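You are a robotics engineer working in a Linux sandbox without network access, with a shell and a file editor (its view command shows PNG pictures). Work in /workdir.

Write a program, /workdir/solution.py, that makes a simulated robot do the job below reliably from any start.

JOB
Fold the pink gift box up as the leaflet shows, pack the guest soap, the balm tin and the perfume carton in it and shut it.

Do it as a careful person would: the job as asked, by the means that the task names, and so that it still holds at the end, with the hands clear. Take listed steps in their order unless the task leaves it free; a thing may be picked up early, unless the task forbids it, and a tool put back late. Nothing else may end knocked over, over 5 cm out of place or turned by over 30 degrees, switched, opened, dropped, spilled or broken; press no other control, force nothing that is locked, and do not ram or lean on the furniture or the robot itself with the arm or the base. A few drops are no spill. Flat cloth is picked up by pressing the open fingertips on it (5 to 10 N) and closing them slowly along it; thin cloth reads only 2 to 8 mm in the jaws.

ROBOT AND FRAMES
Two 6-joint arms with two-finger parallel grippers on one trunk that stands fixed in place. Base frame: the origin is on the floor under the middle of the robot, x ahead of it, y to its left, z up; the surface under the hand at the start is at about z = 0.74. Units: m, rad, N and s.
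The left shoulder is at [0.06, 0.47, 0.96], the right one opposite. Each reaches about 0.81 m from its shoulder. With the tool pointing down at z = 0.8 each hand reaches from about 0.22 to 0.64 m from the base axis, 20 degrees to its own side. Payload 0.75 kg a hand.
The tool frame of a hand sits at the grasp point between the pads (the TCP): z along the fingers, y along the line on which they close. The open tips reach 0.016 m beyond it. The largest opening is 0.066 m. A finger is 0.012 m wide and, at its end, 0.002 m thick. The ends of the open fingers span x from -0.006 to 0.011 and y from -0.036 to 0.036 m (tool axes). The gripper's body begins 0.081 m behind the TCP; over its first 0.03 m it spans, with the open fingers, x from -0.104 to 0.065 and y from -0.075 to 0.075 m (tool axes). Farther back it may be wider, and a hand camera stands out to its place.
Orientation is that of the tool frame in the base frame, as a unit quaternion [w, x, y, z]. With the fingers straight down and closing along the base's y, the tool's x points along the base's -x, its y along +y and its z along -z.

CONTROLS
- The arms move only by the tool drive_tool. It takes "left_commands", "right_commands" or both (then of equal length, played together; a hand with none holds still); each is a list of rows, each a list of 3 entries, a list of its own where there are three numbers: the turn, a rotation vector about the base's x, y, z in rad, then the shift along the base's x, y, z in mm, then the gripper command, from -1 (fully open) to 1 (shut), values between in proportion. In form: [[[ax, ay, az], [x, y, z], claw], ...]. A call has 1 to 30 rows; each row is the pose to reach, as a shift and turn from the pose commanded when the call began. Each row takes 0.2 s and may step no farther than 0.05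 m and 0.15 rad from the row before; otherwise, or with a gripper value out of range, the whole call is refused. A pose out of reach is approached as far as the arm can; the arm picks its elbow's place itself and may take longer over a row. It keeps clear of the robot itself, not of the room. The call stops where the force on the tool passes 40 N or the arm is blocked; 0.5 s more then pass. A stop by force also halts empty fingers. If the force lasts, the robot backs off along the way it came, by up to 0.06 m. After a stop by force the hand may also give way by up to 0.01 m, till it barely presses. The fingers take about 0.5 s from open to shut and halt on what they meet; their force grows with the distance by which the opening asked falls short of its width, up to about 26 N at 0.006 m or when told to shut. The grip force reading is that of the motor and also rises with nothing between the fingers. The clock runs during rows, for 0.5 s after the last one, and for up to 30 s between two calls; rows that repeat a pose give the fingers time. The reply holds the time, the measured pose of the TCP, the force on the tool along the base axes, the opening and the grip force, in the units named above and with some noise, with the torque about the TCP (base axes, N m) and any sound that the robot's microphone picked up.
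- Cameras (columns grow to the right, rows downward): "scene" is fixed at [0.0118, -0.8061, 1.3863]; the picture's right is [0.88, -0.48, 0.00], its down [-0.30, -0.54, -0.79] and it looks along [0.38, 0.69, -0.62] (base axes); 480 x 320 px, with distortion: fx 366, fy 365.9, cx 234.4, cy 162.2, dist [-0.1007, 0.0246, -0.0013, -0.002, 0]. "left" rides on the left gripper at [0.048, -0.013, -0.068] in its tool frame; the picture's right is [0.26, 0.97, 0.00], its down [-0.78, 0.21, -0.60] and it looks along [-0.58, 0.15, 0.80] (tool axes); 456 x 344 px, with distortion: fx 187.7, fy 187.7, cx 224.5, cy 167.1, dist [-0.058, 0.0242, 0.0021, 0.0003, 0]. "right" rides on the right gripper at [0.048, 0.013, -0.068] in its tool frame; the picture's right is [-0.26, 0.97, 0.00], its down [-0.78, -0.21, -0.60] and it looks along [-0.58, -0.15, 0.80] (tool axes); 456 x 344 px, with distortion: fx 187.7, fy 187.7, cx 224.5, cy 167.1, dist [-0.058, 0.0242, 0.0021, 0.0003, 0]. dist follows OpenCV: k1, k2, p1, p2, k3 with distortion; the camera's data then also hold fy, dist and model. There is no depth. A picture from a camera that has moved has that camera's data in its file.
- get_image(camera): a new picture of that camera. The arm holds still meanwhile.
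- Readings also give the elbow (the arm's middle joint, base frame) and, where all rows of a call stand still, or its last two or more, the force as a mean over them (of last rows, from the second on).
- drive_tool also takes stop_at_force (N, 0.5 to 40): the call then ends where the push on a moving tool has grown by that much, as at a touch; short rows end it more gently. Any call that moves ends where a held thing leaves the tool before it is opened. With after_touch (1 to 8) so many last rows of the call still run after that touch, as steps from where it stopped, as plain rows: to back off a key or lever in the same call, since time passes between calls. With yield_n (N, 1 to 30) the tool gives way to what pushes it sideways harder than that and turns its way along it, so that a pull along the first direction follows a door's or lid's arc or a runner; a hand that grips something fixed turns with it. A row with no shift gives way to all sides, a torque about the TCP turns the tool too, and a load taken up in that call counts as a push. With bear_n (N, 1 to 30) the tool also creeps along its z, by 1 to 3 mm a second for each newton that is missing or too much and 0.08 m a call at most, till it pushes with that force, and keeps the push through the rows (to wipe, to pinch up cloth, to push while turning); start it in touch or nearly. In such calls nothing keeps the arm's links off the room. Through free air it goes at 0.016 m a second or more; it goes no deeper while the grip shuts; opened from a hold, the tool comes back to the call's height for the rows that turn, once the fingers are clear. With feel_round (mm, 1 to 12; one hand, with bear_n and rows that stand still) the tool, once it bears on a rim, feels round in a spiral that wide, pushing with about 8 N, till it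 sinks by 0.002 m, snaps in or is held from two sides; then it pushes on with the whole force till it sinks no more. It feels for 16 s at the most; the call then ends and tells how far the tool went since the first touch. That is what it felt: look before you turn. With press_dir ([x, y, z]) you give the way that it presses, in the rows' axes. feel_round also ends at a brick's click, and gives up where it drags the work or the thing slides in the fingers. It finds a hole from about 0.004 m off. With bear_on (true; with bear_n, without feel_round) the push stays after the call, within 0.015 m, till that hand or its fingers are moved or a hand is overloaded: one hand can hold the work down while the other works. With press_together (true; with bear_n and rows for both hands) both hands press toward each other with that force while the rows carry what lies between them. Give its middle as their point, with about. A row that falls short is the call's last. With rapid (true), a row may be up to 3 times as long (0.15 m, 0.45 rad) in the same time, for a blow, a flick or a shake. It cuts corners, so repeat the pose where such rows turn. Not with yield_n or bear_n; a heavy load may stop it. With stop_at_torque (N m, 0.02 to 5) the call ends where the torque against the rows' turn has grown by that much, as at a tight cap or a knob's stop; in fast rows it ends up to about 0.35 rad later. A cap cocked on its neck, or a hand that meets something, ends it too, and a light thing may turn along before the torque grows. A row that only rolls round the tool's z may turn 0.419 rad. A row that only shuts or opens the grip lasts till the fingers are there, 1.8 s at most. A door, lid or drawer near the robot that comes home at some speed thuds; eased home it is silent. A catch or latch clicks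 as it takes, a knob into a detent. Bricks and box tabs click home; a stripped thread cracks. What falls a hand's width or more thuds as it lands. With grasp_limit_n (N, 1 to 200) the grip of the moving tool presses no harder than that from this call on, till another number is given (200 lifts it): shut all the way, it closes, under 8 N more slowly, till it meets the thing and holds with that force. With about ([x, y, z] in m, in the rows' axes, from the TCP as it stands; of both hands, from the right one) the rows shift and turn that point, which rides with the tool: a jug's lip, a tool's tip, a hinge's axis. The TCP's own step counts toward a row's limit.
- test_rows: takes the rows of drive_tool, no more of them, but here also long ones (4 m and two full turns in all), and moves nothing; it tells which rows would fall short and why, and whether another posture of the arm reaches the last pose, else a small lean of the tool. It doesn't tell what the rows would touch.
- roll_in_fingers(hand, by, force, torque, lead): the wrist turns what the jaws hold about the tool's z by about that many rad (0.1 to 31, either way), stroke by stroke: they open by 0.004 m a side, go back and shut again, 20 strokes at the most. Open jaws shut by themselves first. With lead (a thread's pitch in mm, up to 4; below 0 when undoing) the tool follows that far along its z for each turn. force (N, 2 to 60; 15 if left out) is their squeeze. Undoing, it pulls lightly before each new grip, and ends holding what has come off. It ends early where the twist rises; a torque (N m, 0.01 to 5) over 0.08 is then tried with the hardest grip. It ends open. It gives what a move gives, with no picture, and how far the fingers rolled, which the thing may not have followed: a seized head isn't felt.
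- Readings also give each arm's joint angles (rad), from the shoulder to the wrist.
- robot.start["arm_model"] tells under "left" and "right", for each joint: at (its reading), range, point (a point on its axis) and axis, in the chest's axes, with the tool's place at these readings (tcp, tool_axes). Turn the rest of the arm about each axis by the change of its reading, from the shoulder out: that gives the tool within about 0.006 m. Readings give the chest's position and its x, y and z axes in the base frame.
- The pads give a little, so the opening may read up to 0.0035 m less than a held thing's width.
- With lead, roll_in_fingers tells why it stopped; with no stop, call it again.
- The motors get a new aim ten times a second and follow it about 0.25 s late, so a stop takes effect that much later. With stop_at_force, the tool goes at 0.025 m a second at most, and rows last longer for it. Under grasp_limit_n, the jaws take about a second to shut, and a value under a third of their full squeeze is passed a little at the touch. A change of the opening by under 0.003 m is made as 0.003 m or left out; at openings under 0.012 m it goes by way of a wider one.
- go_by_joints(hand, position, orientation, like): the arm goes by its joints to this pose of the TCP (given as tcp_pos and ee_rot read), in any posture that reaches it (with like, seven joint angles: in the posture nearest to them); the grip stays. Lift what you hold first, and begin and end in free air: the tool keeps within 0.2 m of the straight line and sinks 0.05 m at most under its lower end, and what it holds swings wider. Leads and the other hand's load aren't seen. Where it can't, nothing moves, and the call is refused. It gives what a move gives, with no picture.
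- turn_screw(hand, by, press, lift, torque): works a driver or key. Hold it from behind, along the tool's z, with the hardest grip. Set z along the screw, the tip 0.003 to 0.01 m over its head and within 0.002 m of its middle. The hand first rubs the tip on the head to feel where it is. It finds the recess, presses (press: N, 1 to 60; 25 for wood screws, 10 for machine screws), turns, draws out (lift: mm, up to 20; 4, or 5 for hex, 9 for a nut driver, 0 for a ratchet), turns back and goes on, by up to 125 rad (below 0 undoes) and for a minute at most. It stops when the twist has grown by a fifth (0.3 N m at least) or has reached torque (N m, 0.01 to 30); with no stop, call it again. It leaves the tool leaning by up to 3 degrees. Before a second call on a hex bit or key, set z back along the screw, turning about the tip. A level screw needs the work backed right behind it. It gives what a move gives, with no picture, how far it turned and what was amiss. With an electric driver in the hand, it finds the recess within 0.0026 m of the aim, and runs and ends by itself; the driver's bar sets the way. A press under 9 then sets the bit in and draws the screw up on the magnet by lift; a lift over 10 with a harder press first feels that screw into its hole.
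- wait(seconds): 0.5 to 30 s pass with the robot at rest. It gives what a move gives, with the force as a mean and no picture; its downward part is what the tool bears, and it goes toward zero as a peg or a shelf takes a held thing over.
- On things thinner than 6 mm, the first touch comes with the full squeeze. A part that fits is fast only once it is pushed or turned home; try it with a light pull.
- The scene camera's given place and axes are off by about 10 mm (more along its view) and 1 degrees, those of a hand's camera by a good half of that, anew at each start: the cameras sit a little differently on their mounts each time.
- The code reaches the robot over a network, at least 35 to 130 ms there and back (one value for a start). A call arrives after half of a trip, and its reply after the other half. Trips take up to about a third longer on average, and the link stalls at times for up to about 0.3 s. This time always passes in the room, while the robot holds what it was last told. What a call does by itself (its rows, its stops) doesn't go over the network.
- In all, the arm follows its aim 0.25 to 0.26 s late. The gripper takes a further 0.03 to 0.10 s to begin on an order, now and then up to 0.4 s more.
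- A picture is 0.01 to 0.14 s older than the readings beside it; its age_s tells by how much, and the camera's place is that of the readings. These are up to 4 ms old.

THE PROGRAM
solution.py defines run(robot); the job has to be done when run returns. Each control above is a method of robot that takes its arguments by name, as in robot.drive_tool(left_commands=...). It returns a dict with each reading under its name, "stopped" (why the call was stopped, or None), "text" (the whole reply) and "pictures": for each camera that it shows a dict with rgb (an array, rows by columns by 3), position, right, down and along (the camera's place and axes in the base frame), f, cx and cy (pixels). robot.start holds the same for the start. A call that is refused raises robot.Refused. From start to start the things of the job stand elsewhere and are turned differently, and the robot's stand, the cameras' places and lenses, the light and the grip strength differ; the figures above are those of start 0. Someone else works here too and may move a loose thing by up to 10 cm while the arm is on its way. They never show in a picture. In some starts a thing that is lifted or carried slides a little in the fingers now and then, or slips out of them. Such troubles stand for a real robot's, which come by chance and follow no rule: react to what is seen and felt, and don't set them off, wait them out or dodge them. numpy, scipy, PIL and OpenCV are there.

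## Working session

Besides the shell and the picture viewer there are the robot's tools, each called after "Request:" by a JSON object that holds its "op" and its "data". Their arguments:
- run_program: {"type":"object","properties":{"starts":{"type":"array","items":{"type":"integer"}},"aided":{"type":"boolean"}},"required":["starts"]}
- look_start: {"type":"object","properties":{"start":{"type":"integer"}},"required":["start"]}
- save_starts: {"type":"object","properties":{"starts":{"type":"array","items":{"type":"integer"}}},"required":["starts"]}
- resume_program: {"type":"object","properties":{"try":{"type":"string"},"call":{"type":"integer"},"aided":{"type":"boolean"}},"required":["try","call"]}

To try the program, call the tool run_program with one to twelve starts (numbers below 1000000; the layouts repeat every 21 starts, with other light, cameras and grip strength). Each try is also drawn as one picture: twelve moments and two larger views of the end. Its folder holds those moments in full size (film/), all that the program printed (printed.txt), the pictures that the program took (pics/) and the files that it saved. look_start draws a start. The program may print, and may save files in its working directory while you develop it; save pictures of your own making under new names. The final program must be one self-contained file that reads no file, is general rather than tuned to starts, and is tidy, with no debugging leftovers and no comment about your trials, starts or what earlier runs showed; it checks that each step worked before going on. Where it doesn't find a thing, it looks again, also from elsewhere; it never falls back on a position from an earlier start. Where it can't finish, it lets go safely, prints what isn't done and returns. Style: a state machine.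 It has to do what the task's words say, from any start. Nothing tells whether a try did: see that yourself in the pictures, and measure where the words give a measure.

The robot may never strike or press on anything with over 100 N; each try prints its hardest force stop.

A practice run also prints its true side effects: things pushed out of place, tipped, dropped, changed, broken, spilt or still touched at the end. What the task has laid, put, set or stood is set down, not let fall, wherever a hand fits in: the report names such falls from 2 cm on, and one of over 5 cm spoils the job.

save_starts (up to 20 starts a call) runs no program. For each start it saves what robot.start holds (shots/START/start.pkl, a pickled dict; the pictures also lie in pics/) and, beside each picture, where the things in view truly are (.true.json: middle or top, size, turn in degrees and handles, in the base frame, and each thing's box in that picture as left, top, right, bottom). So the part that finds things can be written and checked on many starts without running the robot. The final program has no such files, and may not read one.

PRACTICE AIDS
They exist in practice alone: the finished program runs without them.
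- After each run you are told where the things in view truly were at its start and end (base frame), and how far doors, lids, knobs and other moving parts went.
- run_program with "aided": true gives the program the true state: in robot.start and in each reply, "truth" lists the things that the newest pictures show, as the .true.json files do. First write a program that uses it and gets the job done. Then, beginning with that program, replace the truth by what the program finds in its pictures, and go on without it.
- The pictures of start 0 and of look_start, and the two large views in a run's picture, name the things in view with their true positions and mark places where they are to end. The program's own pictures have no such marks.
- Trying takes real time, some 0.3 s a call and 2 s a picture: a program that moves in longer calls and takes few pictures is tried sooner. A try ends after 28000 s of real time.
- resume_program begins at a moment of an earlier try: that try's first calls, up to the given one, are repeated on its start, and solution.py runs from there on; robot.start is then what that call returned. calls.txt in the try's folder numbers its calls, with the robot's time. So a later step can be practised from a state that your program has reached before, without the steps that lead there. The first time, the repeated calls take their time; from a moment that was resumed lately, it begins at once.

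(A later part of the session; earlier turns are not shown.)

```bash
cd /workdir && cat src/00_head.py src/10_arm.py src/20_model.py
```

```text
"""Fold a flat gift box, pack three gifts in it and shut it, with two arms.

Lengths are in mm, forces in N and angles in degrees, except joint angles (rad).
The world frame is the robot's base frame raised to the table top. The box frame has
its origin under the middle of the box's floor, x along the long side and y toward the lid.
"""
from collections import Counter, namedtuple
from contextlib import suppress
from itertools import product

import cv2
import numpy as np
from numpy.linalg import norm
from scipy.ndimage import map_coordinates
from scipy.spatial import ConvexHull, cKDTree
from scipy.spatial.transform import Rotation


class Trouble(Exception):
    """A step went wrong; it can be tried again after a new look."""


class GiveUp(Exception):
    """The job can't be finished."""


# ---------------------------------------------------------------- geometry

def V(*values):
    return np.array(values, float)


ZERO, UP = V(0, 0, 0), V(0, 0, 1)
TABLE = V(0, 0, 740)


def cs(degrees):
    return np.cos(np.radians(degrees)), np.sin(np.radians(degrees))


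def wrap(degrees, period=360):
    return (degrees + period / 2) % period - period / 2


def unit(v):
    return v / (norm(v, axis=-1, keepdims=True) + 1e-9)


def about(axis, radians):
    """Rotation matrices about the x (0), y (1) or z (2) axis."""
    i, j = (axis + 1) % 3, (axis + 2) % 3
    R = np.zeros(np.shape(radians) + (3, 3))
    R[..., axis, axis] = 1
    R[..., i, i] = R[..., j, j] = np.cos(radians)
    R[..., j, i] = np.sin(radians)
    R[..., i, j] = -R[..., j, i]
    return R


def Ry(degrees):
    return about(1, np.radians(degrees))


def Rz(degrees):
    return about(2, np.radians(degrees))


def rot(vector):
    return cv2.Rodrigues(np.asarray(vector, float))[0]


def rotvec(R):
    return Rotation.from_matrix(R).as_rotvec()


def aim(azimuth, tilt, roll=0):
    """Tool axes with the fingers tilted from straight down toward an azimuth."""
    return Rz(azimuth) @ Ry(180 - tilt) @ Rz(roll)


def placed(points, place):
    """Points of a thing in the world when it stands at (x, y, yaw); place may be many."""
    place = np.asarray(place, float)
    return points @ Rz(-place[..., 2]) + (place * V(1, 1, 0))[..., None, :]


class Pose(namedtuple("Pose", "p R width force", defaults=(0, ZERO))):
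    """A hand's position, axes, opening and the force that its fingertips exert."""

    def at(self, place):
        """This pose, given in the frame of a thing, when the thing stands at (x, y, yaw)."""
        place = np.asarray(place, float)
        R = Rz(place[..., 2])
        return Pose(R @ self.p + place * V(1, 1, 0), R @ self.R, self.width, R @ self.force)

    def raised(self, height):
        return self._replace(p=self.p + height * UP)

    def opened(self, width):
        return self._replace(width=width)

    def pushing(self, x=0, y=0, z=0):
        return self._replace(force=V(x, y, z))


# ---------------------------------------------------------------- arms

UPPER_ARM, FOREARM, HAND = 305.9, 300.0, 199.7
ELBOW_CRANK = V(0, 0.196, -0.196, 0, 0, 0)
JOINT_RANGE = V((-3.0, -1.6, 0.1, -3.0, 0.12, -3.0), (3.0, 1.39, 2.85, 3.0, 2.18, 3.0))
STIFFNESS = V(50, 280, 280, 60, 120, 25) * 1000        # N mm per rad
# How far each joint must be commanded past its aim when it moves down or up.
LAG = V((-3, -33, -16, -4, -5, -4), (3, -4.5, 0, 4, 4, 4)) / 1000
FULL_OPEN, JAW_STEP, TIP = 66, 3.1, 16.5

Row = namedtuple("Row", "joints width force")
Order = namedtuple("Order", "joints width row")


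class Arm:
    """Kinematics, calibration and commanded state of one arm."""

    def __init__(self, name, start):
        self.name = name
        self.side = side = 1 if name == "right" else -1
        self.shoulder = V(60, -470 * side, 960) - TABLE
        self.sign = V(side, 1, 1, side, 1, side)
        self.offset = np.zeros(6)               # true joint angles less their readings
        self.mount_error = np.zeros(6)          # the camera's turn and shift on the hand
        w, x, y, z = start[name + "_ee_rot"]
        R = Rotation.from_quat([x, y, z, w]).as_matrix()
        eye, axes = camera_pose(start["pictures"][name])
        self.mount = R.T @ (eye + TABLE - 1000 * V(*start[name + "_tcp_pos"])), R.T @ axes
        self.read(start)
        self.jaws = self.width
        self.restart(self.joints)

    def read(self, reply):
        if self.name + "_width" in reply:
            angles = np.delete(reply[self.name + "_joint angles"], 2)
            self.joints = angles * self.sign + ELBOW_CRANK
            self.width = 1000 * reply[self.name + "_width"]

    def restart(self, joints):
        self.row = Row(joints, self.jaws, ZERO)
        self.sent, self.lag = joints, np.zeros(6)

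    def chain(self, q):
        """Elbow, wrist, tool position, tool axes and joint axes at the angles q."""
        q = np.moveaxis(q, -1, 0)
        upper = about(2, q[0]) @ about(1, q[1])
        fore = upper @ about(1, q[2]) @ about(2, q[3])
        R = fore @ about(1, q[4]) @ about(2, q[5])
        elbow = self.shoulder + UPPER_ARM * upper[..., 2]
        wrist = elbow + FOREARM * fore[..., 2]
        axes = UP, upper[..., 1], upper[..., 1], fore[..., 2], fore[..., 1], R[..., 2]
        return elbow, wrist, wrist + HAND * R[..., 2], R, axes

    def nominal(self, joints):
        return self.chain(joints)[2:4]

    def pose(self):
        """Where the hand truly is."""
        return Pose(*self.nominal(self.joints + self.offset), self.width)

    def goal(self):
        """Where the hand was last told to be, without the force."""
        return Pose(*self.nominal(self.row.joints + self.offset), self.row.width)

    def eye_in_hand(self, error):
        return self.mount[0] + error[3:], rot(np.radians(error[:3])) @ self.mount[1]

    def eye(self, joints):
        """True place and axes of the hand's camera at these readings."""
        p, R = self.nominal(joints + self.offset)
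        eye, axes = self.eye_in_hand(self.mount_error)
        return p + R @ eye, R @ axes

    def solve(self, p, R):
        """Readings at which the tool truly has this pose, and their room (rad) to the limits."""
        x, y, z = np.moveaxis(p - HAND * R[..., 2] - self.shoulder, -1, 0)
        c = (x * x + y * y + z * z - UPPER_ARM ** 2 - FOREARM ** 2) / (2 * UPPER_ARM * FOREARM)
        waist, elbow = np.arctan2(y, x), np.arccos(np.clip(c, -1, 1))
        shoulder = np.arctan2(np.hypot(x, y), z) - np.arctan2(
            FOREARM * np.sin(elbow), UPPER_ARM + FOREARM * np.cos(elbow))
        M = about(1, -shoulder - elbow) @ about(2, -waist) @ R
        q = np.stack([waist, shoulder, elbow, np.arctan2(M[..., 1, 2], M[..., 0, 2]),
                      np.arccos(np.clip(M[..., 2, 2], -1, 1)),
                      np.arctan2(M[..., 2, 1], -M[..., 2, 0])], -1) - self.offset
        room = np.minimum(q - JOINT_RANGE[0], JOINT_RANGE[1] - q).min(-1)
        return q, np.minimum(room, 0.99 - c)

    def loaded(self, row):
        """The joint aims at which the soft joints exert the row's force."""
        elbow, wrist, p, R, axes = self.chain(row.joints + self.offset)
        pivots = V(self.shoulder, self.shoulder, elbow, wrist, wrist, wrist)
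        return row.joints + np.cross(axes, p + TIP * R[:, 2] - pivots) @ row.force / STIFFNESS

    def pace(self, way, step):
        """How many rows each leg of a way takes."""
        way = [self.goal()._replace(force=self.row.force), *way]
        return [1 + int(max(norm(b.p - a.p) / step, norm(b.force - a.force) / 4,
                            norm(rotvec(b.R @ a.R.T)) / 0.1,
                            np.abs(self.solve(b.p, b.R)[0] - self.solve(a.p, a.R)[0]).max() / 0.2))
                for a, b in zip(way, way[1:])]

    def rows(self, way, counts):
        """Rows that take the tool in straight lines through the poses."""
        rows, start = [self.row], self.goal()
        for pose, count in zip(way, counts):
            last, end = rows[-1], self.solve(pose.p, pose.R)[0]
            for t in np.arange(1, count + 1) / count:
                R = self.nominal(last.joints + (end - last.joints) * t + self.offset)[1]
                joints, room = self.solve(start.p + (pose.p - start.p) * t, R)
                if room < 0:
                    raise Trouble(f"the {self.name} hand can't reach {pose.p.round()}")
                rows.append(Row(joints, last.width + (pose.width - last.width) * t,
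                                last.force + (pose.force - last.force) * t))
            start = pose
        return rows[1:]

    def orders(self, rows):
        """What to send so that the arm follows the rows in spite of its friction.

        The jaws are quicker than the arm, so their orders come a row late; they
        also make no step that is smaller than JAW_STEP.
        """
        orders, width, before = [], self.jaws, self.row
        for row in rows:
            target = self.loaded(row)
            change = target - self.loaded(before)
            self.lag = np.where(change > 3e-4, LAG[1], np.where(change < -3e-4, LAG[0], self.lag))
            rest = abs(before.width - rows[-1].width)
            if len(orders) == len(rows) - 1:
                width = row.width
            elif abs(before.width - width) > JAW_STEP and not 1e-6 < rest < JAW_STEP:
                width = before.width
            orders.append(Order(target + self.lag, width, row))
            before = row
        return orders

    def shift(self, start, end):
        """Turn and shift of the tool between two sets of commanded angles."""
        (p0, R0), (p1, R1) = self.nominal(start), self.nominal(end)
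        return rotvec(R1 @ R0.T), p1 - p0


class Rig:
    """Moves the arms to true poses and takes pictures."""

    def __init__(self, robot):
        self.robot, self.clicks = robot, 0
        self.right, self.left = self.arms = Arm("right", robot.start), Arm("left", robot.start)

    def call(self, tool, **arguments):
        try:
            reply = getattr(self.robot, tool)(**arguments)
        except self.robot.Refused as refusal:
            raise Trouble(f"{tool} was refused: {refusal}") from None
        for arm in self.arms:
            arm.read(reply)
        self.clicks += str(reply.get("heard")).count("click")
        return reply

    def picture(self, arm=None):
        name = arm.name if arm else "scene"
        return View(self.call("get_image", camera=name)["pictures"][name], arm)

    def command(self, arm, joints):
        """Set the arm's commanded pose outright."""
        p, R = arm.nominal(joints)
        x, y, z, w = Rotation.from_matrix(R).as_quat().tolist()
        self.call("go_by_joints", hand=arm.name, position=((p + TABLE) / 1000).tolist(),
                  orientation=[w, x, y, z],
                  like=np.insert((joints - ELBOW_CRANK) * arm.sign, 2, 0).tolist())
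        arm.sent = joints

    def jump(self, arm, pose):
        self.command(arm, arm.solve(pose.p, pose.R)[0])
        arm.restart(arm.sent)

    def move(self, ways, step=25, abreast=False, carrying=False, **options):
        """Take each arm of ways through its poses, by step mm a row; abreast, pose by pose."""
        paces = {arm: arm.pace(way, step) for arm, way in ways.items()}
        rows = {arm: arm.rows(way, np.max([*paces.values()], 0) if abreast else paces[arm])
                for arm, way in ways.items()}
        count = max(map(len, rows.values()))
        orders = {arm: arm.orders(r + r[-1:] * (count - len(r))) for arm, r in rows.items()}
        queue, last = [], {arm: arm.sent for arm in ways}
        for i in range(count):
            shifts = [arm.shift(last[arm], orders[arm][i].joints) for arm in ways]
            parts = 1 + int(max(max(norm(turn) / 0.14, norm(way) / 46) for turn, way in shifts))
            for t in np.arange(1, parts + 1) / parts:
                queue.append({arm: o[i]._replace(joints=last[arm] + (o[i].joints - last[arm]) * t)
                              for arm, o in orders.items()})
            last = {arm: orders[arm][i].joints for arm in ways}
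        while queue:
            del queue[:self.send(queue[:30], carrying, options)]

    def send(self, queue, carrying, options):
        """Play up to 30 rows; tell how many of them were played."""
        arms = list(queue[0])
        commands = {
            arm.name + "_commands": [
                [v.tolist() for v in arm.shift(arm.sent, orders[arm].joints)]
                + [float(np.clip(1 - 2 * orders[arm].width / FULL_OPEN, -1, 1))]
                for orders in queue]
            for arm in arms}
        reply = self.call("drive_tool", **commands, **options)
        stop = reply["stopped"] or next((key for key in reply if "out of reach" in key), "")
        slipped = "held thing" in stop
        played = len(queue)
        if stop:
            played = min(played, next((int(w) for w in stop.split() if w.isdigit()), played)) or 1
        for arm in arms:
            arm.sent, arm.jaws, arm.row = queue[played - 1][arm]
            if slipped:
                self.command(arm, arm.sent)
        if stop and not slipped:
            for arm in self.arms if "force" in stop else arms:
                arm.restart(arm.joints)
        if stop and (carrying or not slipped):
            raise Trouble(stop)
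        return played


# ---------------------------------------------------------------- the things

CARD = 3.0
SIDE_X, WALL_Y, WALL, EAR_Y = 86.5, 56.5, 41.3, 53.3
TOP_Y, INNER_Y, INNER = -97.8, -104.5, 38.0
LID_Y, FLAP_Y, FLAP = 97.5, 200.7, 32.3
WING_X, WING = 82.3, 32.7

# A panel's corners in the flat blank run anticlockwise; its crease joins the last to the first.
Panel = namedtuple("Panel", "name parent corners")


def cut_panels():
    def whole(half):
        return half + [(-x, y) for x, y in half[::-1]]

    panels = [
        ("floor", None, whole([(SIDE_X, -WALL_Y), (SIDE_X, WALL_Y)])),
        ("front", "floor", whole([(-86.7, -WALL_Y), (-86.7, TOP_Y)])),
        ("top", "front", whole([(-82.5, TOP_Y), (-82.5, INNER_Y)])),
        ("inner", "top", whole([(-82.3, INNER_Y), (-82, -142.5), (-65, -142.5), (-63, -145.5),
                                (-32, -145.5), (-30, -142.5)])),
        ("back", "floor", whole([(86.6, WALL_Y), (86.6, LID_Y)])),
        ("lid", "back", whole([(WING_X, LID_Y), (WING_X, FLAP_Y)])),
        ("flap", "lid", whole([(77.2, FLAP_Y), (65.5, 233)]))]
    paired = [
        ("side", "floor", [(SIDE_X, -EAR_Y), (127.8, -EAR_Y), (127.8, EAR_Y), (SIDE_X, EAR_Y)]),
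        ("front ear", "side", [(90, -EAR_Y), (90, -105.4), (115.8, -105.4), (125.8, -84.7),
                               (125.8, -EAR_Y)]),
        ("back ear", "side", [(125.8, EAR_Y), (125.8, 82.5), (115.6, 102.4), (90, 102.4),
                              (90, EAR_Y)]),
        ("wing", "lid", [(WING_X, 103.3), (95.4, 109.7), (106.4, 123.6), (115, 140.4),
                         (115, 181.4), (WING_X, 193.9)])]
    for (name, parent, corners), end in product(paired, (1, -1)):
        panels.append(((name, end), (parent, end) if parent == "side" else parent,
                       [(end * x, y) for x, y in corners[::end]]))
    return [Panel(name, parent, V(*[(x, y, CARD / 2) for x, y in corners]))
            for name, parent, corners in panels]


def edge_samples(spacing=4.0):
    """Points along the panels' edges: their panel, flat position and edge direction."""
    samples = []
    for index, panel in enumerate(PANELS):
        for a, b in zip(panel.corners, np.roll(panel.corners, -1, 0)):
            count = int((norm(b - a) - 2) / spacing)
            samples += [(index, a + (b - a) * (k + 0.75) / (count + 0.5), unit(b - a))
                        for k in range(count)]
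    return [np.array(column) for column in zip(*samples)]


PANELS = cut_panels()
PANEL_INDEX = {panel.name: index for index, panel in enumerate(PANELS)}
EDGE_PANEL, EDGE_POINT, EDGE_ALONG = edge_samples()


def spoken(name):
    return name if isinstance(name, str) else ("right " if name[1] > 0 else "left ") + name[0]


def sprung_back(angle):
    """The angle at which a crease comes to rest after it was folded this far."""
    return 0.575 * min(angle, 172) - 9


class Box:
    """The box's place (x, y, yaw) and the angle of each crease, by its panel's name."""

    def __init__(self, values):
        self.values = np.zeros(len(PANELS) + 2)
        self.values[:len(values)] = values

    def __getitem__(self, name):
        return self.values[PANEL_INDEX[name] + 2]

    def __setitem__(self, name, angle):
        self.values[PANEL_INDEX[name] + 2] = angle

    @property
    def place(self):
        return self.values[:3]

    def moved(self, place):
        return Box(np.r_[place, self.values[3:]])

    def frames(self):
        """For each panel the turn and shift that take it from the flat blank into the world."""
        turns, shifts = [Rz(self.values[2])], [V(*self.values[:2], 0)]
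        for panel, angle in zip(PANELS[1:], np.radians(self.values[3:])):
            parent, pivot = PANEL_INDEX[panel.parent], panel.corners[0]
            turns.append(turns[parent] @ rot(np.sign(pivot - panel.corners[-1]) * angle))
            shifts.append(shifts[parent] + (turns[parent] - turns[-1]) @ pivot)
        return np.array(turns), np.array(shifts)

    def polygons(self):
        return [panel.corners @ R.T + t for panel, R, t in zip(PANELS, *self.frames())]

    def edges(self):
        """The edge samples in the world, and their panels' axes."""
        turns, shifts = self.frames()
        turns = turns[EDGE_PANEL]
        return np.einsum("nij,nj->ni", turns, EDGE_POINT) + shifts[EDGE_PANEL], turns


Gift = namedtuple("Gift", "name width length height")
SOAP = Gift("guest soap", 42, 66, 19)
CARTON = Gift("perfume carton", 34, 78, 20)
TIN = Gift("balm tin", 44, 44, 19)
GIFTS = SOAP, CARTON, TIN


def gift_corners(gift):
    """The rim of a gift's underside and top in its own frame."""
    if gift is TIN:
        rim = np.transpose(cs(np.arange(0, 360, 20)))
    else:
        rim = V((-1, -1), (1, -1), (1, 1), (-1, 1))
    return V(*[(x * gift.width / 2, y * gift.length / 2, z)
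               for z in (0, gift.height) for x, y in rim])


# The leaflet's board: its foot lies on its own y axis and it leans back toward its x.
LEAFLET = V((0, 210, 0), (0, -210, 0), (134, -210, 265), (134, 210, 265))
# The edge of the platform that carries the arms.
PLATFORM_X, PLATFORM_Z = 177, 93
```

```bash
cd /workdir && cat src/40_plan.py src/45_poses.py src/47_stages.py
```

```text
# ---------------------------------------------------------------- room to work

# Balls (x, y, z, radius in the tool frame) that hold the rail, body, cameras and open fingers.
HAND_BALLS = V(*[(0, y, -80, 28) for y in (-48, -24, 0, 24, 48)],
               (-5, 0, -115, 38), (0, 0, -160, 35), (0, 0, -200, 42),
               (-88, 0, -110, 32), (-50, 0, -118, 15), (50, 13, -72, 15), (50, -13, -72, 15),
               (7, 30, -42, 19), (7, -30, -42, 19), (3, 0, 0, 15))


def hand_balls(pose):
    return HAND_BALLS[:, :3] @ np.swapaxes(pose.R, -1, -2) + pose.p[..., None, :]


def beyond(*gaps):
    """The distance from a solid, given the distances beyond its faces; below 0 inside."""
    return norm(np.maximum(gaps, 0), axis=0) + np.minimum(np.max(gaps, 0), 0)


def off_platform(points):
    return beyond(points[..., 0] - PLATFORM_X, points[..., 2] - PLATFORM_Z)


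def viewpoint(arm, target, distance, tilt=35, spin=0, lean=0, ahead=0):
    """The pose in which the camera sees the target between the fingertips, or ahead of them."""
    R = aim(90 * arm.side, tilt, (90 + spin) * arm.side) @ Ry(lean)
    eye = arm.mount[0]
    return Pose(target - R @ (eye + distance * Ry(-ahead) @ unit(TIP * UP - eye)), R, FULL_OPEN)


class Room:
    """The table's outline and the leaflet's place."""

    def __init__(self, table=None, leaflet=None):
        self.table, self.leaflet = table, leaflet

    def on_table(self, points):
        """How far inside the table's edge the points lie."""
        return -(points[..., :2] @ self.table[:, :2].T + self.table[:, 2]).max(-1)

    def off_leaflet(self, points):
        if self.leaflet is None:
            return np.full(points.shape[:-1], np.inf)
        x, y, z = np.moveaxis((points - self.leaflet * V(1, 1, 0)) @ Rz(self.leaflet[2]), -1, 0)
        depth, half, height = LEAFLET[3]
        return beyond((z * depth - x * height) / np.hypot(depth, height), np.abs(y) - half, z - height)

    def free(self, points):
        """How far the spots under the points are from the table's edge and the leaflet."""
        return np.minimum(self.on_table(points), self.off_leaflet(points * V(1, 1, 0)))

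    def margin(self, arm, pose):
        """The room (mm) that a hand has in a pose; a joint near its limit counts as little room."""
        joints, room = arm.solve(pose.p, pose.R)
        balls = hand_balls(pose)
        gaps = np.minimum(off_platform(balls), self.off_leaflet(balls)) - HAND_BALLS[:, 3]
        return np.minimum(gaps.min(-1), np.minimum(200 * room + 8, 130 * (joints[..., 4] - 0.15)))


# ---------------------------------------------------------------- hand poses in the box frame

LEADING, TRAILING = 1, -1


def touch(arm, point, azimuth, tilt, width=0, force=ZERO, finger=0, roll=90, lean=0):
    """The pose that has a fingertip (or the middle between the two) at a point."""
    R = aim(azimuth, tilt, roll * arm.side) @ Ry(lean)
    tip = V(2.5 - 5 * np.sign(lean), arm.side * finger * (width / 2 + 1), TIP)
    return Pose(V(*point) - R @ tip, R, width, V(*force))


class Leaf(namedtuple("Leaf", "name hinge azimuth depth hold hold_tilt width lean levers",
                      defaults=(0, ((7, 20), (15, 26))))):
    """A panel that lies flat: the hand comes along the azimuth, over its edge to its hinge,
    while the other hand's fingertips pin the card down at the spot hold."""

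    def point(self, out, up):
        return V(*self.hinge, up) - out * V(*cs(self.azimuth), 0)

    def sight(self):
        """The point to look at in order to measure the panel."""
        return V(*self.hinge, 10) * V(0.33, 0.7, 1)

    def pin(self, arm):
        return touch(arm, (*self.hold, 4), self.azimuth + 180, self.hold_tilt)

    def lever(self, arm, inset, tilt, width):
        """The leading tip stands inside the hinge, the trailing one beyond the edge."""
        return touch(arm, self.point(-inset, 3), self.azimuth, tilt, width, ZERO, LEADING,
                     lean=self.lean)

    def wedge(self, arm, out, up, push_in=0, push_up=0, tilt=42):
        force = V(*cs(self.azimuth), 0) * push_in + push_up * UP
        return touch(arm, self.point(out, up), self.azimuth, tilt, self.width, force, TRAILING,
                     lean=0.6 * self.lean)

    def under(self, arm, angle, radius, force, tilt):
        """The trailing tip pushes on the underside of the panel, raised by an angle."""
        c, s = cs(angle)
        return self.wedge(arm, radius * c + 2 * s, 1.5 + radius * s - 2 * c, force * s, force * c, tilt)


def side_leaf(end):
    return Leaf(("side", end), (SIDE_X * end, 0), 90 + 90 * end, WALL, (-42 * end, 0), 36, 60, 0)


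def wing_leaf(end, lean=0):
    return Leaf(("wing", end), (WING_X * end, 152), 90 + 90 * end, WING, (-24 * end, 116), 38, 40, lean)


TOP_LEAF = Leaf("top", (0, TOP_Y), 90, 44.7, (0, -70), 44, 50, 0, ((1, 22), (8, 28)))
FLAP_LEAF = Leaf("flap", (0, FLAP_Y), -90, FLAP, (0, 120), 40, 40, 0)


def side_point(end, angle, up, y):
    """A point on a side wall that stands at an angle."""
    c, s = cs(angle)
    return V(end * (SIDE_X + up * c), y, 1.5 + up * s)


def side_grip(arm, end, angle):
    return touch(arm, side_point(end, angle, 22, 20), 90 + 90 * end, 6 if angle < 80 else 2)


def ear_grip(arm, end, way, angle, side_angle=80):
    """The fingers pinch the front (way -1) or back (way 1) ear, turned in by an angle."""
    (c, s), (side_c, side_s) = cs(angle), cs(side_angle)
    point = side_point(end, side_angle, 22, way * (EAR_Y + 41 * c))
    return touch(arm, point + 41 * s * V(-end * side_s, 0, side_c), 90 + 90 * end,
                 min(90 - side_angle, 12), roll=arm.side * end * way * (90 - angle))


def ear_squeeze(arm, end, angle, spare=0):
    """The jaws span the corner between a side wall and its back ear, turned in by an angle."""
    c, s = cs(90 - angle / 2)
    point = V(end * SIDE_X, EAR_Y, 24) + (28 * c - 8) * V(-end * s, -c, 0)
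    return touch(arm, point, 90 + 90 * end, 2, 56 * s + 3 * c + spare, roll=-arm.side * end * angle / 2)


def floor_pin(arm, end):
    """The fingertips pin the floor down while the other hand works at an end."""
    return touch(arm, (-22 * end, 24, 4), 90 * end - 90, 38)


def brace(arm, end, width, height=4, force=0):
    """One tip stands on the floor of the box; the other finger draws a side wall upright."""
    R = Ry(-6 * end) @ aim(-90, 27)
    tip = V(5, -np.sign(R[0, 1]) * end * (width / 2 + 1), TIP)
    return Pose(V(44 * end, 14, height) - R @ tip, R, width, -force * UP)


def nip(arm, angle, width=0, up=32, force=0, bend=76):
    """The fingers pinch the standing inner wall while the front wall is raised by an angle."""
    (c, s), (c2, s2) = cs(angle), cs(angle + bend)
    point = -40, -WALL_Y - WALL * c - up * c2, 1.5 + WALL * s + up * s2
    return touch(arm, point, 90, 90 - 0.8 * angle - bend, width, force * V(0, s, c))


def before_front(arm, y, z, tilt=50):
    return touch(arm, (0, y, z), 90, tilt, 64, ZERO, TRAILING)


def front_push(arm, angle, force):
    c, s = cs(angle)
    pose = before_front(arm, -WALL_Y - 29 * c - 2.5 * s, 1.5 + 29 * s - 2.5 * c,
                        np.interp(angle, (20, 80), (50, 58)))
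    return pose.pushing(0, force * s, force * c)


def span(arm, trailing, leading):
    """The pose that has the two tips at two points that lie along the box's y."""
    _, y, z = leading - trailing
    tilt = max(np.degrees(np.arctan2(z, arm.side * y)), 0)
    return touch(arm, trailing, 90 * arm.side, tilt, np.hypot(y, z) - 2, ZERO, TRAILING)


def front_roll(arm, dip, height, gap=0, out=24):
    """One tip holds the front wall up; the other lies on the inner wall, which dips by an angle."""
    (c, s), (top_c, top_s) = cs(dip), cs(min(dip, 0))
    return span(arm, V(0, -59, height), V(0, -WALL_Y + 6.7 * top_c + out * c + (2 + gap) * s,
                                          42.8 - 6.7 * top_s - out * s + (2 + gap) * c))


def front_grip(arm, tip=0):
    """The fingers pinch the finished front wall, with the box tipped forward by an angle."""
    c, s = cs(tip)
    return touch(arm, (0, -58 + 5 * c - 24 * s, 5 * s + 24 * c), 90, 3 + tip)


def lid_point(back, lid, out, off=2.5):
    """A point off the lid's outer face, and the direction into that face."""
    (c, s), (c2, s2) = cs(back), cs(back + lid)
    normal = V(0, -s2, c2)
    return V(0, WALL_Y + 41 * c + out * c2, 1.5 + 41 * s + out * s2) - off * normal, normal


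def behind_lid(arm, y, z):
    return touch(arm, (0, y, z), -90, 50)


def lid_push(arm, back, lid, out, width=0, force=0, off=2.5):
    point, (_, y, z) = lid_point(back, lid, out, off)
    tilt = np.interp(back + lid, (65, 98, 115, 140), (55, 60, 60, 46))
    return touch(arm, point, -90, tilt, width, force * V(0, y, max(z, 0)), LEADING)


def straddle(arm, lid, x=0, out=56):
    """One tip holds the back wall up; the other lies on the lid."""
    return span(arm, V(x, 59.5, np.interp(lid, (65, 90), (32, 20))),
                lid_point(90, lid, out)[0] + V(x, 0, 0))


def rim_hold(arm, y=-41, z=48):
    """The flat of the fingers lies on top of the front wall."""
    return touch(arm, (0, y, z), 90, 68, 30, roll=0)


def before_flap(arm, y, z):
    return touch(arm, (0, y, z), 90, 60)


def flap_push(arm, lid, flap, force=0, off=2.5):
    c, s = cs(90 + lid + flap)
    normal = V(0, -s, c)
    point = lid_point(90, lid, FLAP_Y - LID_Y, 0)[0] + 19 * V(0, c, s) - off * normal
    return before_flap(arm, *point[1:]).pushing(*force * normal)


# Where each gift is to lie in the box, turned as the hand needs it.
BERTH = {SOAP: V(-47, 3, 0), TIN: V(3, 3, 50), CARTON: V(49, 3, 0)}


def gift_grip(arm, lean=15, cant=0):
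    """A grip across a gift's width, in its own frame, leaning about the jaws' line or canted."""
    R = aim(90 * arm.side, lean) @ about(0, np.radians(cant))
    return Pose((10 + 0.2 * abs(cant)) * UP - R @ V(2.5, 0, TIP - 3), R)


# ---------------------------------------------------------------- where the work is done

# The hands work on what faces them, so the box is turned between the stages of the job.
Stage = namedtuple("Stage", "box poses lean")


def facing(arm, yaw):
    """Which end of the box (the sign of its x) points toward an arm."""
    return arm.side if wrap(yaw) < 0 else -arm.side


def leaf_poses(arm, other, leaf):
    return [(arm, leaf.lever(arm, 14, -23, 56)), (arm, leaf.lever(arm, 6, 3, 56).raised(60)),
            (arm, leaf.wedge(arm, leaf.depth + 10, 0)), (other, leaf.pin(other)),
            (arm, leaf.wedge(arm, -0.6 * leaf.depth, 15, tilt=25))]


def end_poses(arms, yaw, lean):
    """The telling poses for the sides and ears or, given a lean of the hands, for the wings."""
    poses = []
    for arm, other in (arms, arms[::-1]):
        end = facing(arm, yaw)
        poses += leaf_poses(arm, other, side_leaf(end) if lean is None else wing_leaf(end, lean))
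        if lean is None:
            poses += [(arm, ear_grip(arm, end, way, angle)) for way in (1, -1) for angle in (0, 160)]
        else:
            poses += [(arm, ear_squeeze(arm, end, angle)) for angle in (76, 172)]
            poses.append((other, floor_pin(other, end)))
        if end < 0:
            poses.append((arm, side_grip(arm, end, 70 if lean is None else 88)))
    return poses


def front_poses(right, left):
    return leaf_poses(right, left, TOP_LEAF) + [
        (right, nip(right, 38)), (right, before_front(right, -135, 10)),
        (right, front_roll(right, -22, 30, 10, 20)), (left, side_grip(left, -1, 70)),
        (left, brace(left, 1, 60, 75)), (left, brace(left, -1, 60))]


def lid_poses(right, left):
    return leaf_poses(left, right, FLAP_LEAF) + [
        (right, front_grip(right).raised(50)), (right, rim_hold(right, -80, 53)),
        (right, before_flap(right, -95, 80)), (left, behind_lid(left, 235, 12)),
        (left, straddle(left, 90)), (left, side_grip(left, -1, 88))] + [
        (arm, gift_grip(arm).at(BERTH[gift]).raised(55))
        for arm, gift in ((left, SOAP), (left, TIN), (right, CARTON))]


def plan_stage(room, box, choices):
    """The best place for the box among the choices (yaw, poses, lean, handicap)."""
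    corners = np.vstack(box.moved(ZERO).polygons())
    best = -np.inf, None
    for yaw, poses, lean, handicap in choices:
        places = V(*product(range(260, 500, 10), range(-120, 121, 15), range(yaw - 28, yaw + 29, 7)))
        feet = np.vstack([corners[:4]] + [pose.p for _, pose in poses if pose.p[2] < 45])
        margins = [room.margin(arm, pose.at(places)) for arm, pose in poses]
        margins += [room.off_leaflet(placed(corners, places)).min(1),
                    room.on_table(placed(feet, places)).min(1) + 10,
                    off_platform(placed(corners, places)).min(1) + 35]
        score = (np.minimum(np.min(margins, 0), 30) - 0.15 * np.abs(places[:, 2] - yaw) - handicap
                 - 0.01 * norm(places[:, :2] - box.place[:2], axis=1))
        if score.max() > best[0]:
            best = score.max(), Stage(box.moved(places[score.argmax()]), poses, lean)
    if best[0] < -15:
        raise GiveUp("there is no room to work on the box")
    return best[1]


def plan_stages(room, arms, blank):
    """Where the box is to lie for its sides, its front, its wings and its lid."""
    sides = plan_stage(room, blank, [
        (yaw, end_poses(arms, yaw, None), 0, 0.2 * abs(wrap(yaw - blank.place[2])) - 15)
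        for yaw in (-90, 90)])
    box = Box(sides.box.values)
    for name in product(("side", "front ear", "back ear"), (1, -1)):
        box[name] = 70
    front = plan_stage(room, box, [(0, front_poses(*arms), 0, 0)])
    box = Box(front.box.values)
    for name in ("front", "top", "inner"):
        box[name] = 90
    wings = plan_stage(room, box, [(yaw, end_poses(arms, yaw, lean), lean, handicap)
                                   for yaw, lean, handicap in ((-90, -12, 0), (-90, -25, 3), (90, 0, 6))])
    return [sides, front, wings, plan_stage(room, box, [(0, lid_poses(*arms), 0, 0)])]


def route(room, box, goal):
    """Places that lead the box to a goal and keep it off the leaflet and on the table."""
    change = np.r_[goal[:2] - box.place[:2], wrap(goal[2] - box.place[2])]
    count = 2 + int(max(norm(change[:2]) / 20, abs(change[2]) / 8))
    points, floor = box.moved(ZERO).edges()[0][::5], PANELS[0].corners
    detours = V(*product(range(-60, 61, 10), range(-60, 61, 10), [0]))
    places = []
    for t in np.arange(1, count) / count:
        tries = box.place + change * t + detours
        gap = np.minimum(room.off_leaflet(placed(points, tries)).min(1),
                         room.on_table(placed(floor, tries)).min(1) + 25)
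        places.append(tries[np.argmax(2 * np.minimum(gap, min(25, 100 * t)) - norm(detours, axis=1))])
    return places + [box.place + change]


def drag_poses(room, arms, places):
    """For each hand, the poses that keep its fingertips on one spot of the sliding blank."""
    def poses(arm, y, tilt):
        spot = V(0, y, 4) + Rz(-(places[0, 2] + places[-1, 2]) / 2) @ V(0, -78 * arm.side, 0)
        return [touch(arm, tip, 75 * arm.side, tilt) for tip in placed(V(spot), places)[:, 0]]

    def margin(ways):
        return min(20, *[room.margin(arm, pose) for arm in arms for pose in ways[arm]])

    return max(({arm: poses(arm, y, tilt) for arm in arms}
                for tilt, y in product((28, 38, 15), (40, 0, 80, -40, 120))), key=margin)


def swept(room, box, stage):
    """Points that the box and the low parts of the hands cover on the way to a stage and in it."""
    points = placed(box.moved(ZERO).edges()[0][::3], [box.place] + route(room, box, stage.box.place))
    balls = np.array([hand_balls(pose.at(stage.box.place)) for _, pose in stage.poses])
    rims = balls[:, :, None] + HAND_BALLS[:, 3, None, None] * Rz(np.arange(0, 360, 45))[..., 0]
    low = rims[balls[..., 2] - HAND_BALLS[:, 3] < 28]
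    return np.vstack([points.reshape(-1, 3), low.reshape(-1, 3)])[:, :2]


def turned_alike(gift, place):
    """The places that look the same as this one."""
    return place + np.outer(np.arange(0, 360, 15 if gift is TIN else 180), UP)


def gift_room(keep_out, gift, places):
    """How far a gift at each of the places is from the points in the tree keep_out."""
    spine = V(*[(0, y * (gift.length - gift.width) / 2, 0) for y in (-1, 0, 1)])
    return keep_out.query(placed(spine, places)[..., :2])[0].min(-1) - 0.65 * gift.width


def choose_grip(room, arm, gift, place):
    """The least slanted grip that has room: its merit, the grip, the place that it refers to."""
    places, choices = turned_alike(gift, place), []
    for lean, cant in product((15, 0, -15, 30, -30), (0, 8, -8, 16, -16)):
        pose = gift_grip(arm, lean, cant).at(places)
        margin = np.minimum(room.margin(arm, pose), room.margin(arm, pose.raised(70)))
        merit = (np.minimum(margin, 22) - 0.5 * abs(cant) - 0.1 * abs(lean - 15)
                 - np.abs(arm.solve(pose.p, pose.R)[0][:, 5]))
        choices.append((merit.max(), gift_grip(arm, lean, cant), places[merit.argmax()]))
    return max(choices, key=lambda choice: choice[0])


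def choose_spot(room, keep_out, arm, grip, gift, place, others):
    """A place nearby where the gift is out of the way and easy to pick up again."""
    spots = V(*product(range(240, 680, 20), range(-560, 561, 20), range(0, 360, 45)))
    gaps = [gift_room(keep_out, gift, spots), room.free(placed(gift_corners(gift), spots)).min(1)]
    gaps += [room.margin(arm, pose.at(spots).raised(height))
             for pose in (grip, gift_grip(arm)) for height in (0, 130)]
    gaps += [norm(spots[:, :2] - other[:2], axis=1) - 60 for other in others]
    pose = grip.at(spots)
    merit = (np.minimum(np.min(gaps, 0), 45) - 0.03 * norm(spots[:, :2] - place[:2], axis=1)
             - 2 * np.abs(arm.solve(pose.p, pose.R)[0][:, 5]))
    return spots[merit.argmax()]
```

```bash
cd /workdir && sed -n 1,400p src/50_job.py
```

```text
# ---------------------------------------------------------------- the job

# Viewpoints (distance, tilt, spin, lean, ahead) from which the arms are calibrated.
HIGH_VIEWS = ((520, 50, 0, 10, 0), (520, 5, -80, 0, 20), (380, 20, -45, 0, 0),
              (330, 15, 0, 10, 0), (400, 35, 50, 10, 0))
LOW_VIEWS = ((290, 38, 0, 0, 0), (250, 55, 0, 5, 0), (230, 30, 45, 5, 0), (220, 8, 80, 0, 0),
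             (220, 5, 0, 0, 0), (270, -15, -70, 0, 15), (220, 10, -90, 0, 0), (240, 30, -60, 0, 0))
ENDS = 1, -1
SIDES, WINGS = [("side", end) for end in ENDS], [("wing", end) for end in ENDS]
FRONT_EARS, BACK_EARS = [("front ear", end) for end in ENDS], [("back ear", end) for end in ENDS]
FRONT = ["front", "top", "inner"]
FIRST_STATES = "sides", "hook", "tuck", "flap"      # of the four stages
NEED_ROOM = "ears", "hook", "front", "tuck", "wings", "flap", "back", "shut"
HARD_GRIP, EDGE_GRIP, LIGHT_GRIP = 200, 9, 6
PRESS = 22      # a fingertip's push that keeps the box from sliding


class Job:
    """The state machine: each state is a method that does one step and names the next state."""

    def __init__(self, robot):
        self.rig = Rig(robot)
        self.right, self.left = self.arms = self.rig.arms
        self.room, self.box, self.stages = Room(), None, []
        self.gifts, self.packed, self.sightings = {}, set(), []
        self.unsure = []        # the creases that the present step may change
        self.dip = {arm: CARD for arm in self.arms}     # how low a tip has to go to meet an edge
        self.state, self.troubled, self.tries = "survey", None, Counter()

    def run(self):
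        try:
            while self.state != "done":
                self.state = self.step()
            print("The box is folded, packed and shut.")
        except GiveUp as reason:
            print(f"Gave up: {reason}. Not done: {', '.join(self.undone())}.")
        finally:
            self.let_go()

    def undone(self):
        folded = self.box is not None and self.walls_stand() and self.box["back"] > 20
        return (["folding the box"] * (not folded)
                + ["packing the " + gift.name for gift in GIFTS if gift not in self.packed]
                + ["shutting the lid"])

    def step(self):
        if self.state != "recover":
            self.troubled, self.unsure = self.state, []
        try:
            if self.state in NEED_ROOM and not self.has_room(8, 16):
                return "turn"
            return getattr(self, self.state)()
        except Trouble as trouble:
            print(f"Trouble at '{self.state}': {trouble}")
            return "recover"

    def recover(self):
        """Take the hands away, look at the box afresh and try the step again."""
        self.attempt("getting out of trouble", 25)
        self.let_go()
        if self.troubled != "survey":
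            self.look(*self.unsure)
        return self.troubled

    def attempt(self, what, limit):
        self.tries[what] += 1
        if self.tries[what] > limit:
            raise GiveUp(f"{limit} tries failed at: {what}")
        return self.tries[what] - 1

    # ---- moving

    def other(self, arm):
        return self.left if arm is self.right else self.right

    def hand_at(self, end):
        return self.right if facing(self.right, self.box.place[2]) == end else self.left

    def go(self, arm, *way, **options):
        """Move a hand through poses in the world; the other one, if it is idle, makes way."""
        other = self.other(arm)
        balls = np.array([hand_balls(pose) for pose in way])[:, :, None] - hand_balls(other.goal())
        gap = (norm(balls, axis=-1) - HAND_BALLS[:, 3] - HAND_BALLS[:, 3:]).min()
        if gap < 40 and other.goal().p[2] > 130:
            self.rest(other)
        self.rig.move({arm: way}, **options)

    def work(self, arm, *way, **options):
        """Move a hand through poses in the box frame."""
        self.go(arm, *[pose.at(self.box.place) for pose in way], **options)

    def work_both(self, right, left, step):
        self.rig.move({arm: [pose.at(self.box.place) for pose in way]
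                       for arm, way in zip(self.arms, (right, left))}, step)

    def resting(self, arm):
        return viewpoint(arm, V(380, -330 * arm.side, 0), 420, 10, lean=10)

    def rising(self, arm, height=100):
        pose = arm.goal()
        return [pose, pose.raised(max(height - pose.p[2], 0))]

    def rest(self, *arms):
        self.rig.move({arm: self.rising(arm) + [self.resting(arm)] for arm in arms})

    def let_go(self):
        """Release what is pinched, back the fingers out the way they point and rest the arms."""
        for arm in sorted(self.arms, key=lambda arm: norm(arm.row.force)):
            pose = arm.pose().opened(min(arm.width + 12, FULL_OPEN) * (arm.width > 1))
            ways = [pose._replace(p=pose.p - 70 * pose.R[:, 2]).raised(10), pose.raised(70)]
            if pose.p[2] < 130:
                with suppress(Trouble):
                    away = max(ways, key=lambda way: min(self.room.margin(arm, way), 10))
                    self.rig.move({arm: [pose, pose, pose, away]}, 12)
        for arm in self.arms:
            with suppress(Trouble):
                self.rest(arm)
            with suppress(Trouble):
                self.rig.jump(arm, self.resting(arm))

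    def hover(self, arm, pose):
        """Go to a pose over the box and see from there that the box hasn't moved."""
        self.work(arm, pose, pose, grasp_limit_n=HARD_GRIP)
        self.check_box(arm)

    def check_box(self, arm):
        if misfit([self.rig.picture(arm)], self.box, self.room.leaflet) > 0.05:
            raise Trouble("the box isn't where it was")

    def pin(self, arm, pose, force):
        self.hover(arm, pose.raised(70))
        self.work(arm, pose, pose.pushing(z=-force), step=12)

    # ---- looking

    def look(self, *unsure, at=(0, 20, 10)):
        """Measure the box from both hands; if the fit is poor, again from farther off."""
        for search, distance, tilt in ((False, 300, 38), (True, 420, 40), (True, 480, 30)):
            target = placed(V(at), self.box.place)[0]
            self.rig.move({arm: self.rising(arm) + [self.outlook(arm, target, distance, tilt)]
                           for arm in self.arms})
            if self.measure([panel.name for panel in PANELS[1:]] if search else unsure, search):
                return
        raise Trouble("the box doesn't look as it should")

    def outlook(self, arm, target, distance, tilt):
        poses = [viewpoint(arm, target, distance, tilt, lean=lean) for lean in (8, 0, 20, -10, 30)]
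        return max(poses, key=lambda pose: min(self.room.margin(arm, pose), 30))

    def measure(self, unsure, search=False):
        views = [self.rig.picture(arm) for arm in self.arms]
        box = measure_box(views, self.box, unsure, search)
        good = misfit(views, box, self.room.leaflet) < 0.04
        if good:
            self.box = box
        return good

    def tour(self, arm, viewpoints, margin):
        """Pictures of the blank from those viewpoints at which the hand has room."""
        views = []
        for numbers in viewpoints:
            pose = viewpoint(arm, placed(V((0, 25, 0)), self.box.place)[0], *numbers)
            if self.room.margin(arm, pose) > margin:
                self.go(arm, pose, pose)
                views.append(self.rig.picture(arm))
        self.rest(arm)
        return views

    def calibrate(self, views):
        turn, origin = Rz(self.box.place[2]), self.box.place * V(1, 1, 0)
        group = [(view, (view.eye - origin) @ turn, turn.T @ view.axes)
                 for view in views if locate_camera(view, self.box)]
        if any(sum(view.arm is arm for view, _, _ in group) < 2 for arm in self.arms):
            raise Trouble("the flat box isn't seen well enough")
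        self.box, miss = calibrate(self.arms, self.sightings + [group], self.box)
        if miss > 2.5:
            raise Trouble("the pictures of the flat box disagree")
        self.sightings.append(group)

    def find_gifts(self, gifts, views=()):
        """Find the gifts in the views at hand, and in new ones from more and more places."""
        views, missing = list(views), list(gifts)
        for y, x in ((None, None), (330, 380), (170, 380), (450, 450), (250, 520)):
            if y:
                self.rig.move({arm: self.rising(arm, 160) + [self.outlook(arm, V(x, -y * arm.side, 0), 420, 10)]
                               for arm in self.arms})
                views = [self.rig.picture(arm) for arm in self.arms]
            found = {gift: find_gift(views, gift, self.room) for gift in missing}
            self.gifts.update({gift: place for gift, place in found.items() if place is not None})
            missing = [gift for gift in missing if found[gift] is None]
            if not missing:
                return
        raise Trouble(f"the {missing[0].name} is nowhere to be seen")

    # ---- getting ready

    def survey(self):
        """Find the blank, calibrate the arms on it and map the table."""
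        self.attempt("finding the things", 3)
        for arm in sorted(self.arms, key=lambda arm: arm.side * arm.pose().p[1]):
            self.rig.jump(arm, self.resting(arm))
        sides = [self.rig.picture(arm) for arm in self.arms]
        scene = self.rig.picture()
        self.rig.move({arm: [viewpoint(arm, V(390, -60, 0), 480, 40, lean=10)] for arm in self.arms})
        views = [self.rig.picture(arm) for arm in self.arms]
        self.box, self.sightings = find_blank(views + [scene]), []
        self.rest(self.left)
        for arm in self.arms:
            views += self.tour(arm, HIGH_VIEWS, 15)
            fit_mount(arm, [view for view in views if view.arm is arm])
        self.calibrate(views)
        views += sides
        for view in views:
            view.eye, view.axes = view.arm.eye(view.joints)
        if locate_camera(scene, self.box):
            views.append(scene)
        self.room = Room(find_table(views))
        self.room.leaflet = find_leaflet(views, self.box, self.room)
        self.find_gifts(GIFTS, views)
        self.stages = plan_stages(self.room, self.arms, self.box)
        return "clear"

    def gift_hand(self, gift):
        return self.right if gift is CARTON else self.left

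    def clear(self):
        """Put aside any gift that lies where the box or the hands will be."""
        boxes = [self.box] + [b.box.moved(a.box.place) for a, b in zip(self.stages, self.stages[1:])]
        keep_out = cKDTree(np.vstack([swept(self.room, *pair) for pair in zip(boxes, self.stages)]))
        for gift in sorted(GIFTS, key=lambda gift: -self.gifts[gift][0]):
            place, arm = self.gifts[gift], self.gift_hand(gift)
            handy = self.room.margin(arm, gift_grip(arm).at(turned_alike(gift, place))).max() > 20
            if gift_room(keep_out, gift, place) < 20 or not handy:
                if self.attempt("putting aside the " + gift.name, 99) > 3:
                    continue
                grip, place = self.pick(arm, gift)
                others = [self.gifts[other] for other in GIFTS if other is not gift]
                self.put(arm, gift, grip, place, choose_spot(self.room, keep_out, arm, grip, gift, place, others))
                if not self.spot_gift(arm, gift):
                    self.find_gifts([gift])
                self.rest(arm)
                return "clear"
        return "drag" if len(self.stages) == 4 else "turn"

    def spot_gift(self, arm, gift):
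        """Measure a gift under the hand; tell if it is there."""
        place = find_gift([self.rig.picture(arm)], gift, self.room)
        if place is not None:
            self.gifts[gift] = place
        return place is not None

    def pick(self, arm, gift):
        for _ in range(4):
            _, grip, place = choose_grip(self.room, arm, gift, self.gifts[gift])
            self.go(arm, *[grip.at(place).raised(70).opened(FULL_OPEN)] * 2)
            if not self.spot_gift(arm, gift):
                self.find_gifts([gift])
                continue
            shift = wrap(self.gifts[gift] - place, V(1e4, 1e4, 180)) * V(1, 1, gift is not TIN)
            if norm(shift) < 15:
                break
        else:
            raise Trouble(f"the {gift.name} isn't where it was seen")
        place = place + shift
        self.go(arm, grip.at(place).raised(25).opened(FULL_OPEN), grip.at(place).opened(gift.width + 18), step=15)
        self.go(arm, *[grip.at(place)] * 3, grasp_limit_n=LIGHT_GRIP)
        self.check_gift(arm, gift)
        return grip, place

    def put(self, arm, gift, grip, start, goal, floor=0):
        """Carry a gift no higher than is needed and set it down; in trouble, take it back."""
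        things = np.vstack([self.box.edges()[0]] + [placed(gift_corners(other), self.gifts[other])
                                                    for other in GIFTS if other is not gift])
        aside = cKDTree(np.linspace(start[:2], goal[:2], 40)).query(things[:, :2])[0]
        height = 14 + np.max(things[:, 2] - np.interp(aside, (55, 60, 130, 131), (0, 50, 50, 500)), initial=0)
        try:
            self.go(arm, grip.at(start).raised(height), grip.at(goal).raised(height), carrying=True, step=20)
            self.check_gift(arm, gift)
            if floor:
                self.check_box(arm)
        except Trouble:
            if self.holds(arm, gift):
                back = grip.at(start).raised(height)
                self.go(arm, *self.rising(arm, back.p[2]), back)
                self.set_down(arm, grip.at(start), 16)
            raise
        self.gifts[gift] = goal
        self.set_down(arm, grip.at(goal).raised(floor), 7 if floor else 16)

    def set_down(self, arm, pose, play):
        self.go(arm, pose.raised(6), pose, pose, carrying=True, step=12)
        pose = pose.opened(arm.width + play)
        self.go(arm, pose, pose, pose)
        self.go(arm, pose.raised(50), *[pose.raised(70).opened(FULL_OPEN)] * 3, grasp_limit_n=HARD_GRIP)

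    def holds(self, arm, gift):
        return abs(arm.width - gift.width) < 5

    def check_gift(self, arm, gift):
        if not self.holds(arm, gift):
            raise Trouble(f"the {gift.name} isn't in the fingers")

    def has_room(self, loss, enough):
        """Whether the hands have enough room for the stage, or nearly as much as was planned."""
        stage = self.stages[0]
        planned, actual = (min(self.room.margin(arm, pose.at(place)) for arm, pose in stage.poses)
                           for place in (stage.box.place, self.box.place))
        return actual > min(planned - loss, enough)

    def in_place(self):
        off = wrap(self.box.place - self.stages[0].box.place, V(1e4, 1e4, 360))
        return self.has_room(5, 20) and norm(off[:2]) < 20 and abs(off[2]) < 6

    def drag(self):
        """Slide the flat blank into place under the fingertips of both hands."""
        self.look()
        if self.in_place():
            return "sharpen"
        self.attempt("sliding the flat box into place", 7)
        start = self.box.place
        places = [p for p in route(self.room, self.box, self.stages[0].box.place) if abs(p[2] - start[2]) < 56]
        turn = places[-1][2] - start[2]
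        places = V(start, *places, places[-1] + np.clip(turn, -4, 4) * UP)
        ways = drag_poses(self.room, self.arms, places)
        for arm, poses in ways.items():
            pulls = 4.5 * unit(np.diff([pose.p for pose in poses], axis=0)) - 7 * UP
            self.go(arm, poses[0].raised(40))
            ways[arm] = [poses[0], poses[0].pushing(z=-7), poses[0].pushing(*pulls[0]),
                         *[pose.pushing(*pull) for pose, pull in zip(poses[1:], pulls)],
                         poses[-1].pushing(z=-7), poses[-1], poses[-1].raised(50)]
        self.rig.move(ways, step=12, abreast=True)
        self.box = self.box.moved(places[-2])
        return "drag"

    def sharpen(self):
        """Calibrate again from close by, in postures like those of the work."""
        self.attempt("calibrating the arms", 3)
        self.rest(self.left)
        self.calibrate([view for arm in self.arms for view in self.tour(arm, LOW_VIEWS, 20)])
        self.look()
        return "sides"

    def advance(self):
        """Leave a finished stage, and see whether the gifts still lie where they did."""
        self.rest(*self.arms)
        views = [self.rig.picture(arm) for arm in self.arms]
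        for gift in GIFTS:
            place = find_gift(views, gift, self.room)
            if place is not None and norm((place - self.gifts[gift])[:2]) > 25:
                self.gifts[gift] = place
        self.stages.pop(0)
        return "clear"

    def turn(self):
        """Carry the box by a side wall to the place of the stage."""
        if self.in_place():
            return FIRST_STATES[-len(self.stages)]
        self.attempt("turning the box", 16)
        places = route(self.room, self.box, self.stages[0].box.place)
        usual = self.left if wrap((places[0][2] + places[-1][2]) / 2) < 15 else self.right

        def margin(arm, end):
            grip = side_grip(arm, end, self.box["side", end])
            return min(*self.room.margin(arm, grip.at([self.box.place] + places)), 18)

        arm, end = max(product((usual, self.other(usual)), (-1, 1)), key=lambda choice: margin(*choice))
        grip = side_grip(arm, end, self.box["side", end])
        self.rest(self.other(arm))
        self.hover(arm, grip.opened(30).raised(50))
        self.work(arm, grip.opened(30), grip, grip, grip, step=20)
        self.check_pinch(arm, "side wall")
        self.go(arm, *[grip.raised(3).at(place) for place in [self.box.place] + places], step=15)
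        self.box = self.box.moved(places[-1])
        self.work(arm, grip, *[grip.opened(30)] * 3, grip.opened(30).raised(50))
        self.look(*[("side", end)] * (not self.walls_stand()))
        return "turn"

    # ---- folding

    def prise(self, arm, leaf):
        """Give a flat panel a first bend, enough to get a fingertip under its edge."""
        self.hover(arm, leaf.lever(arm, 0, 6, leaf.depth + 10).raised(67))
        for inset, lift in leaf.levers:
            self.lever(arm, leaf, inset, lift)
        self.box[leaf.name] = 8
        self.look(leaf.name, at=leaf.sight())

    def lever(self, arm, leaf, inset, lift):
        """One fingertip stands inside the hinge while the other lifts the edge by friction."""
        width = leaf.depth + inset - 1
        level = np.degrees(self.dip[arm] / width)

        def pressing(tilt, opening=0):
            pose = leaf.lever(arm, inset, tilt, max(width, opening))
            return pose.opened(opening).pushing(z=-PRESS)

        while self.room.margin(arm, pressing(-lift).at(self.box.place)) < 8 and lift > 18:
            lift -= 2
        down = leaf.lever(arm, inset, level, width + 7)
        self.work(arm, *[down.raised(20)] * 2, down, down.pushing(z=-4), step=8)
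```

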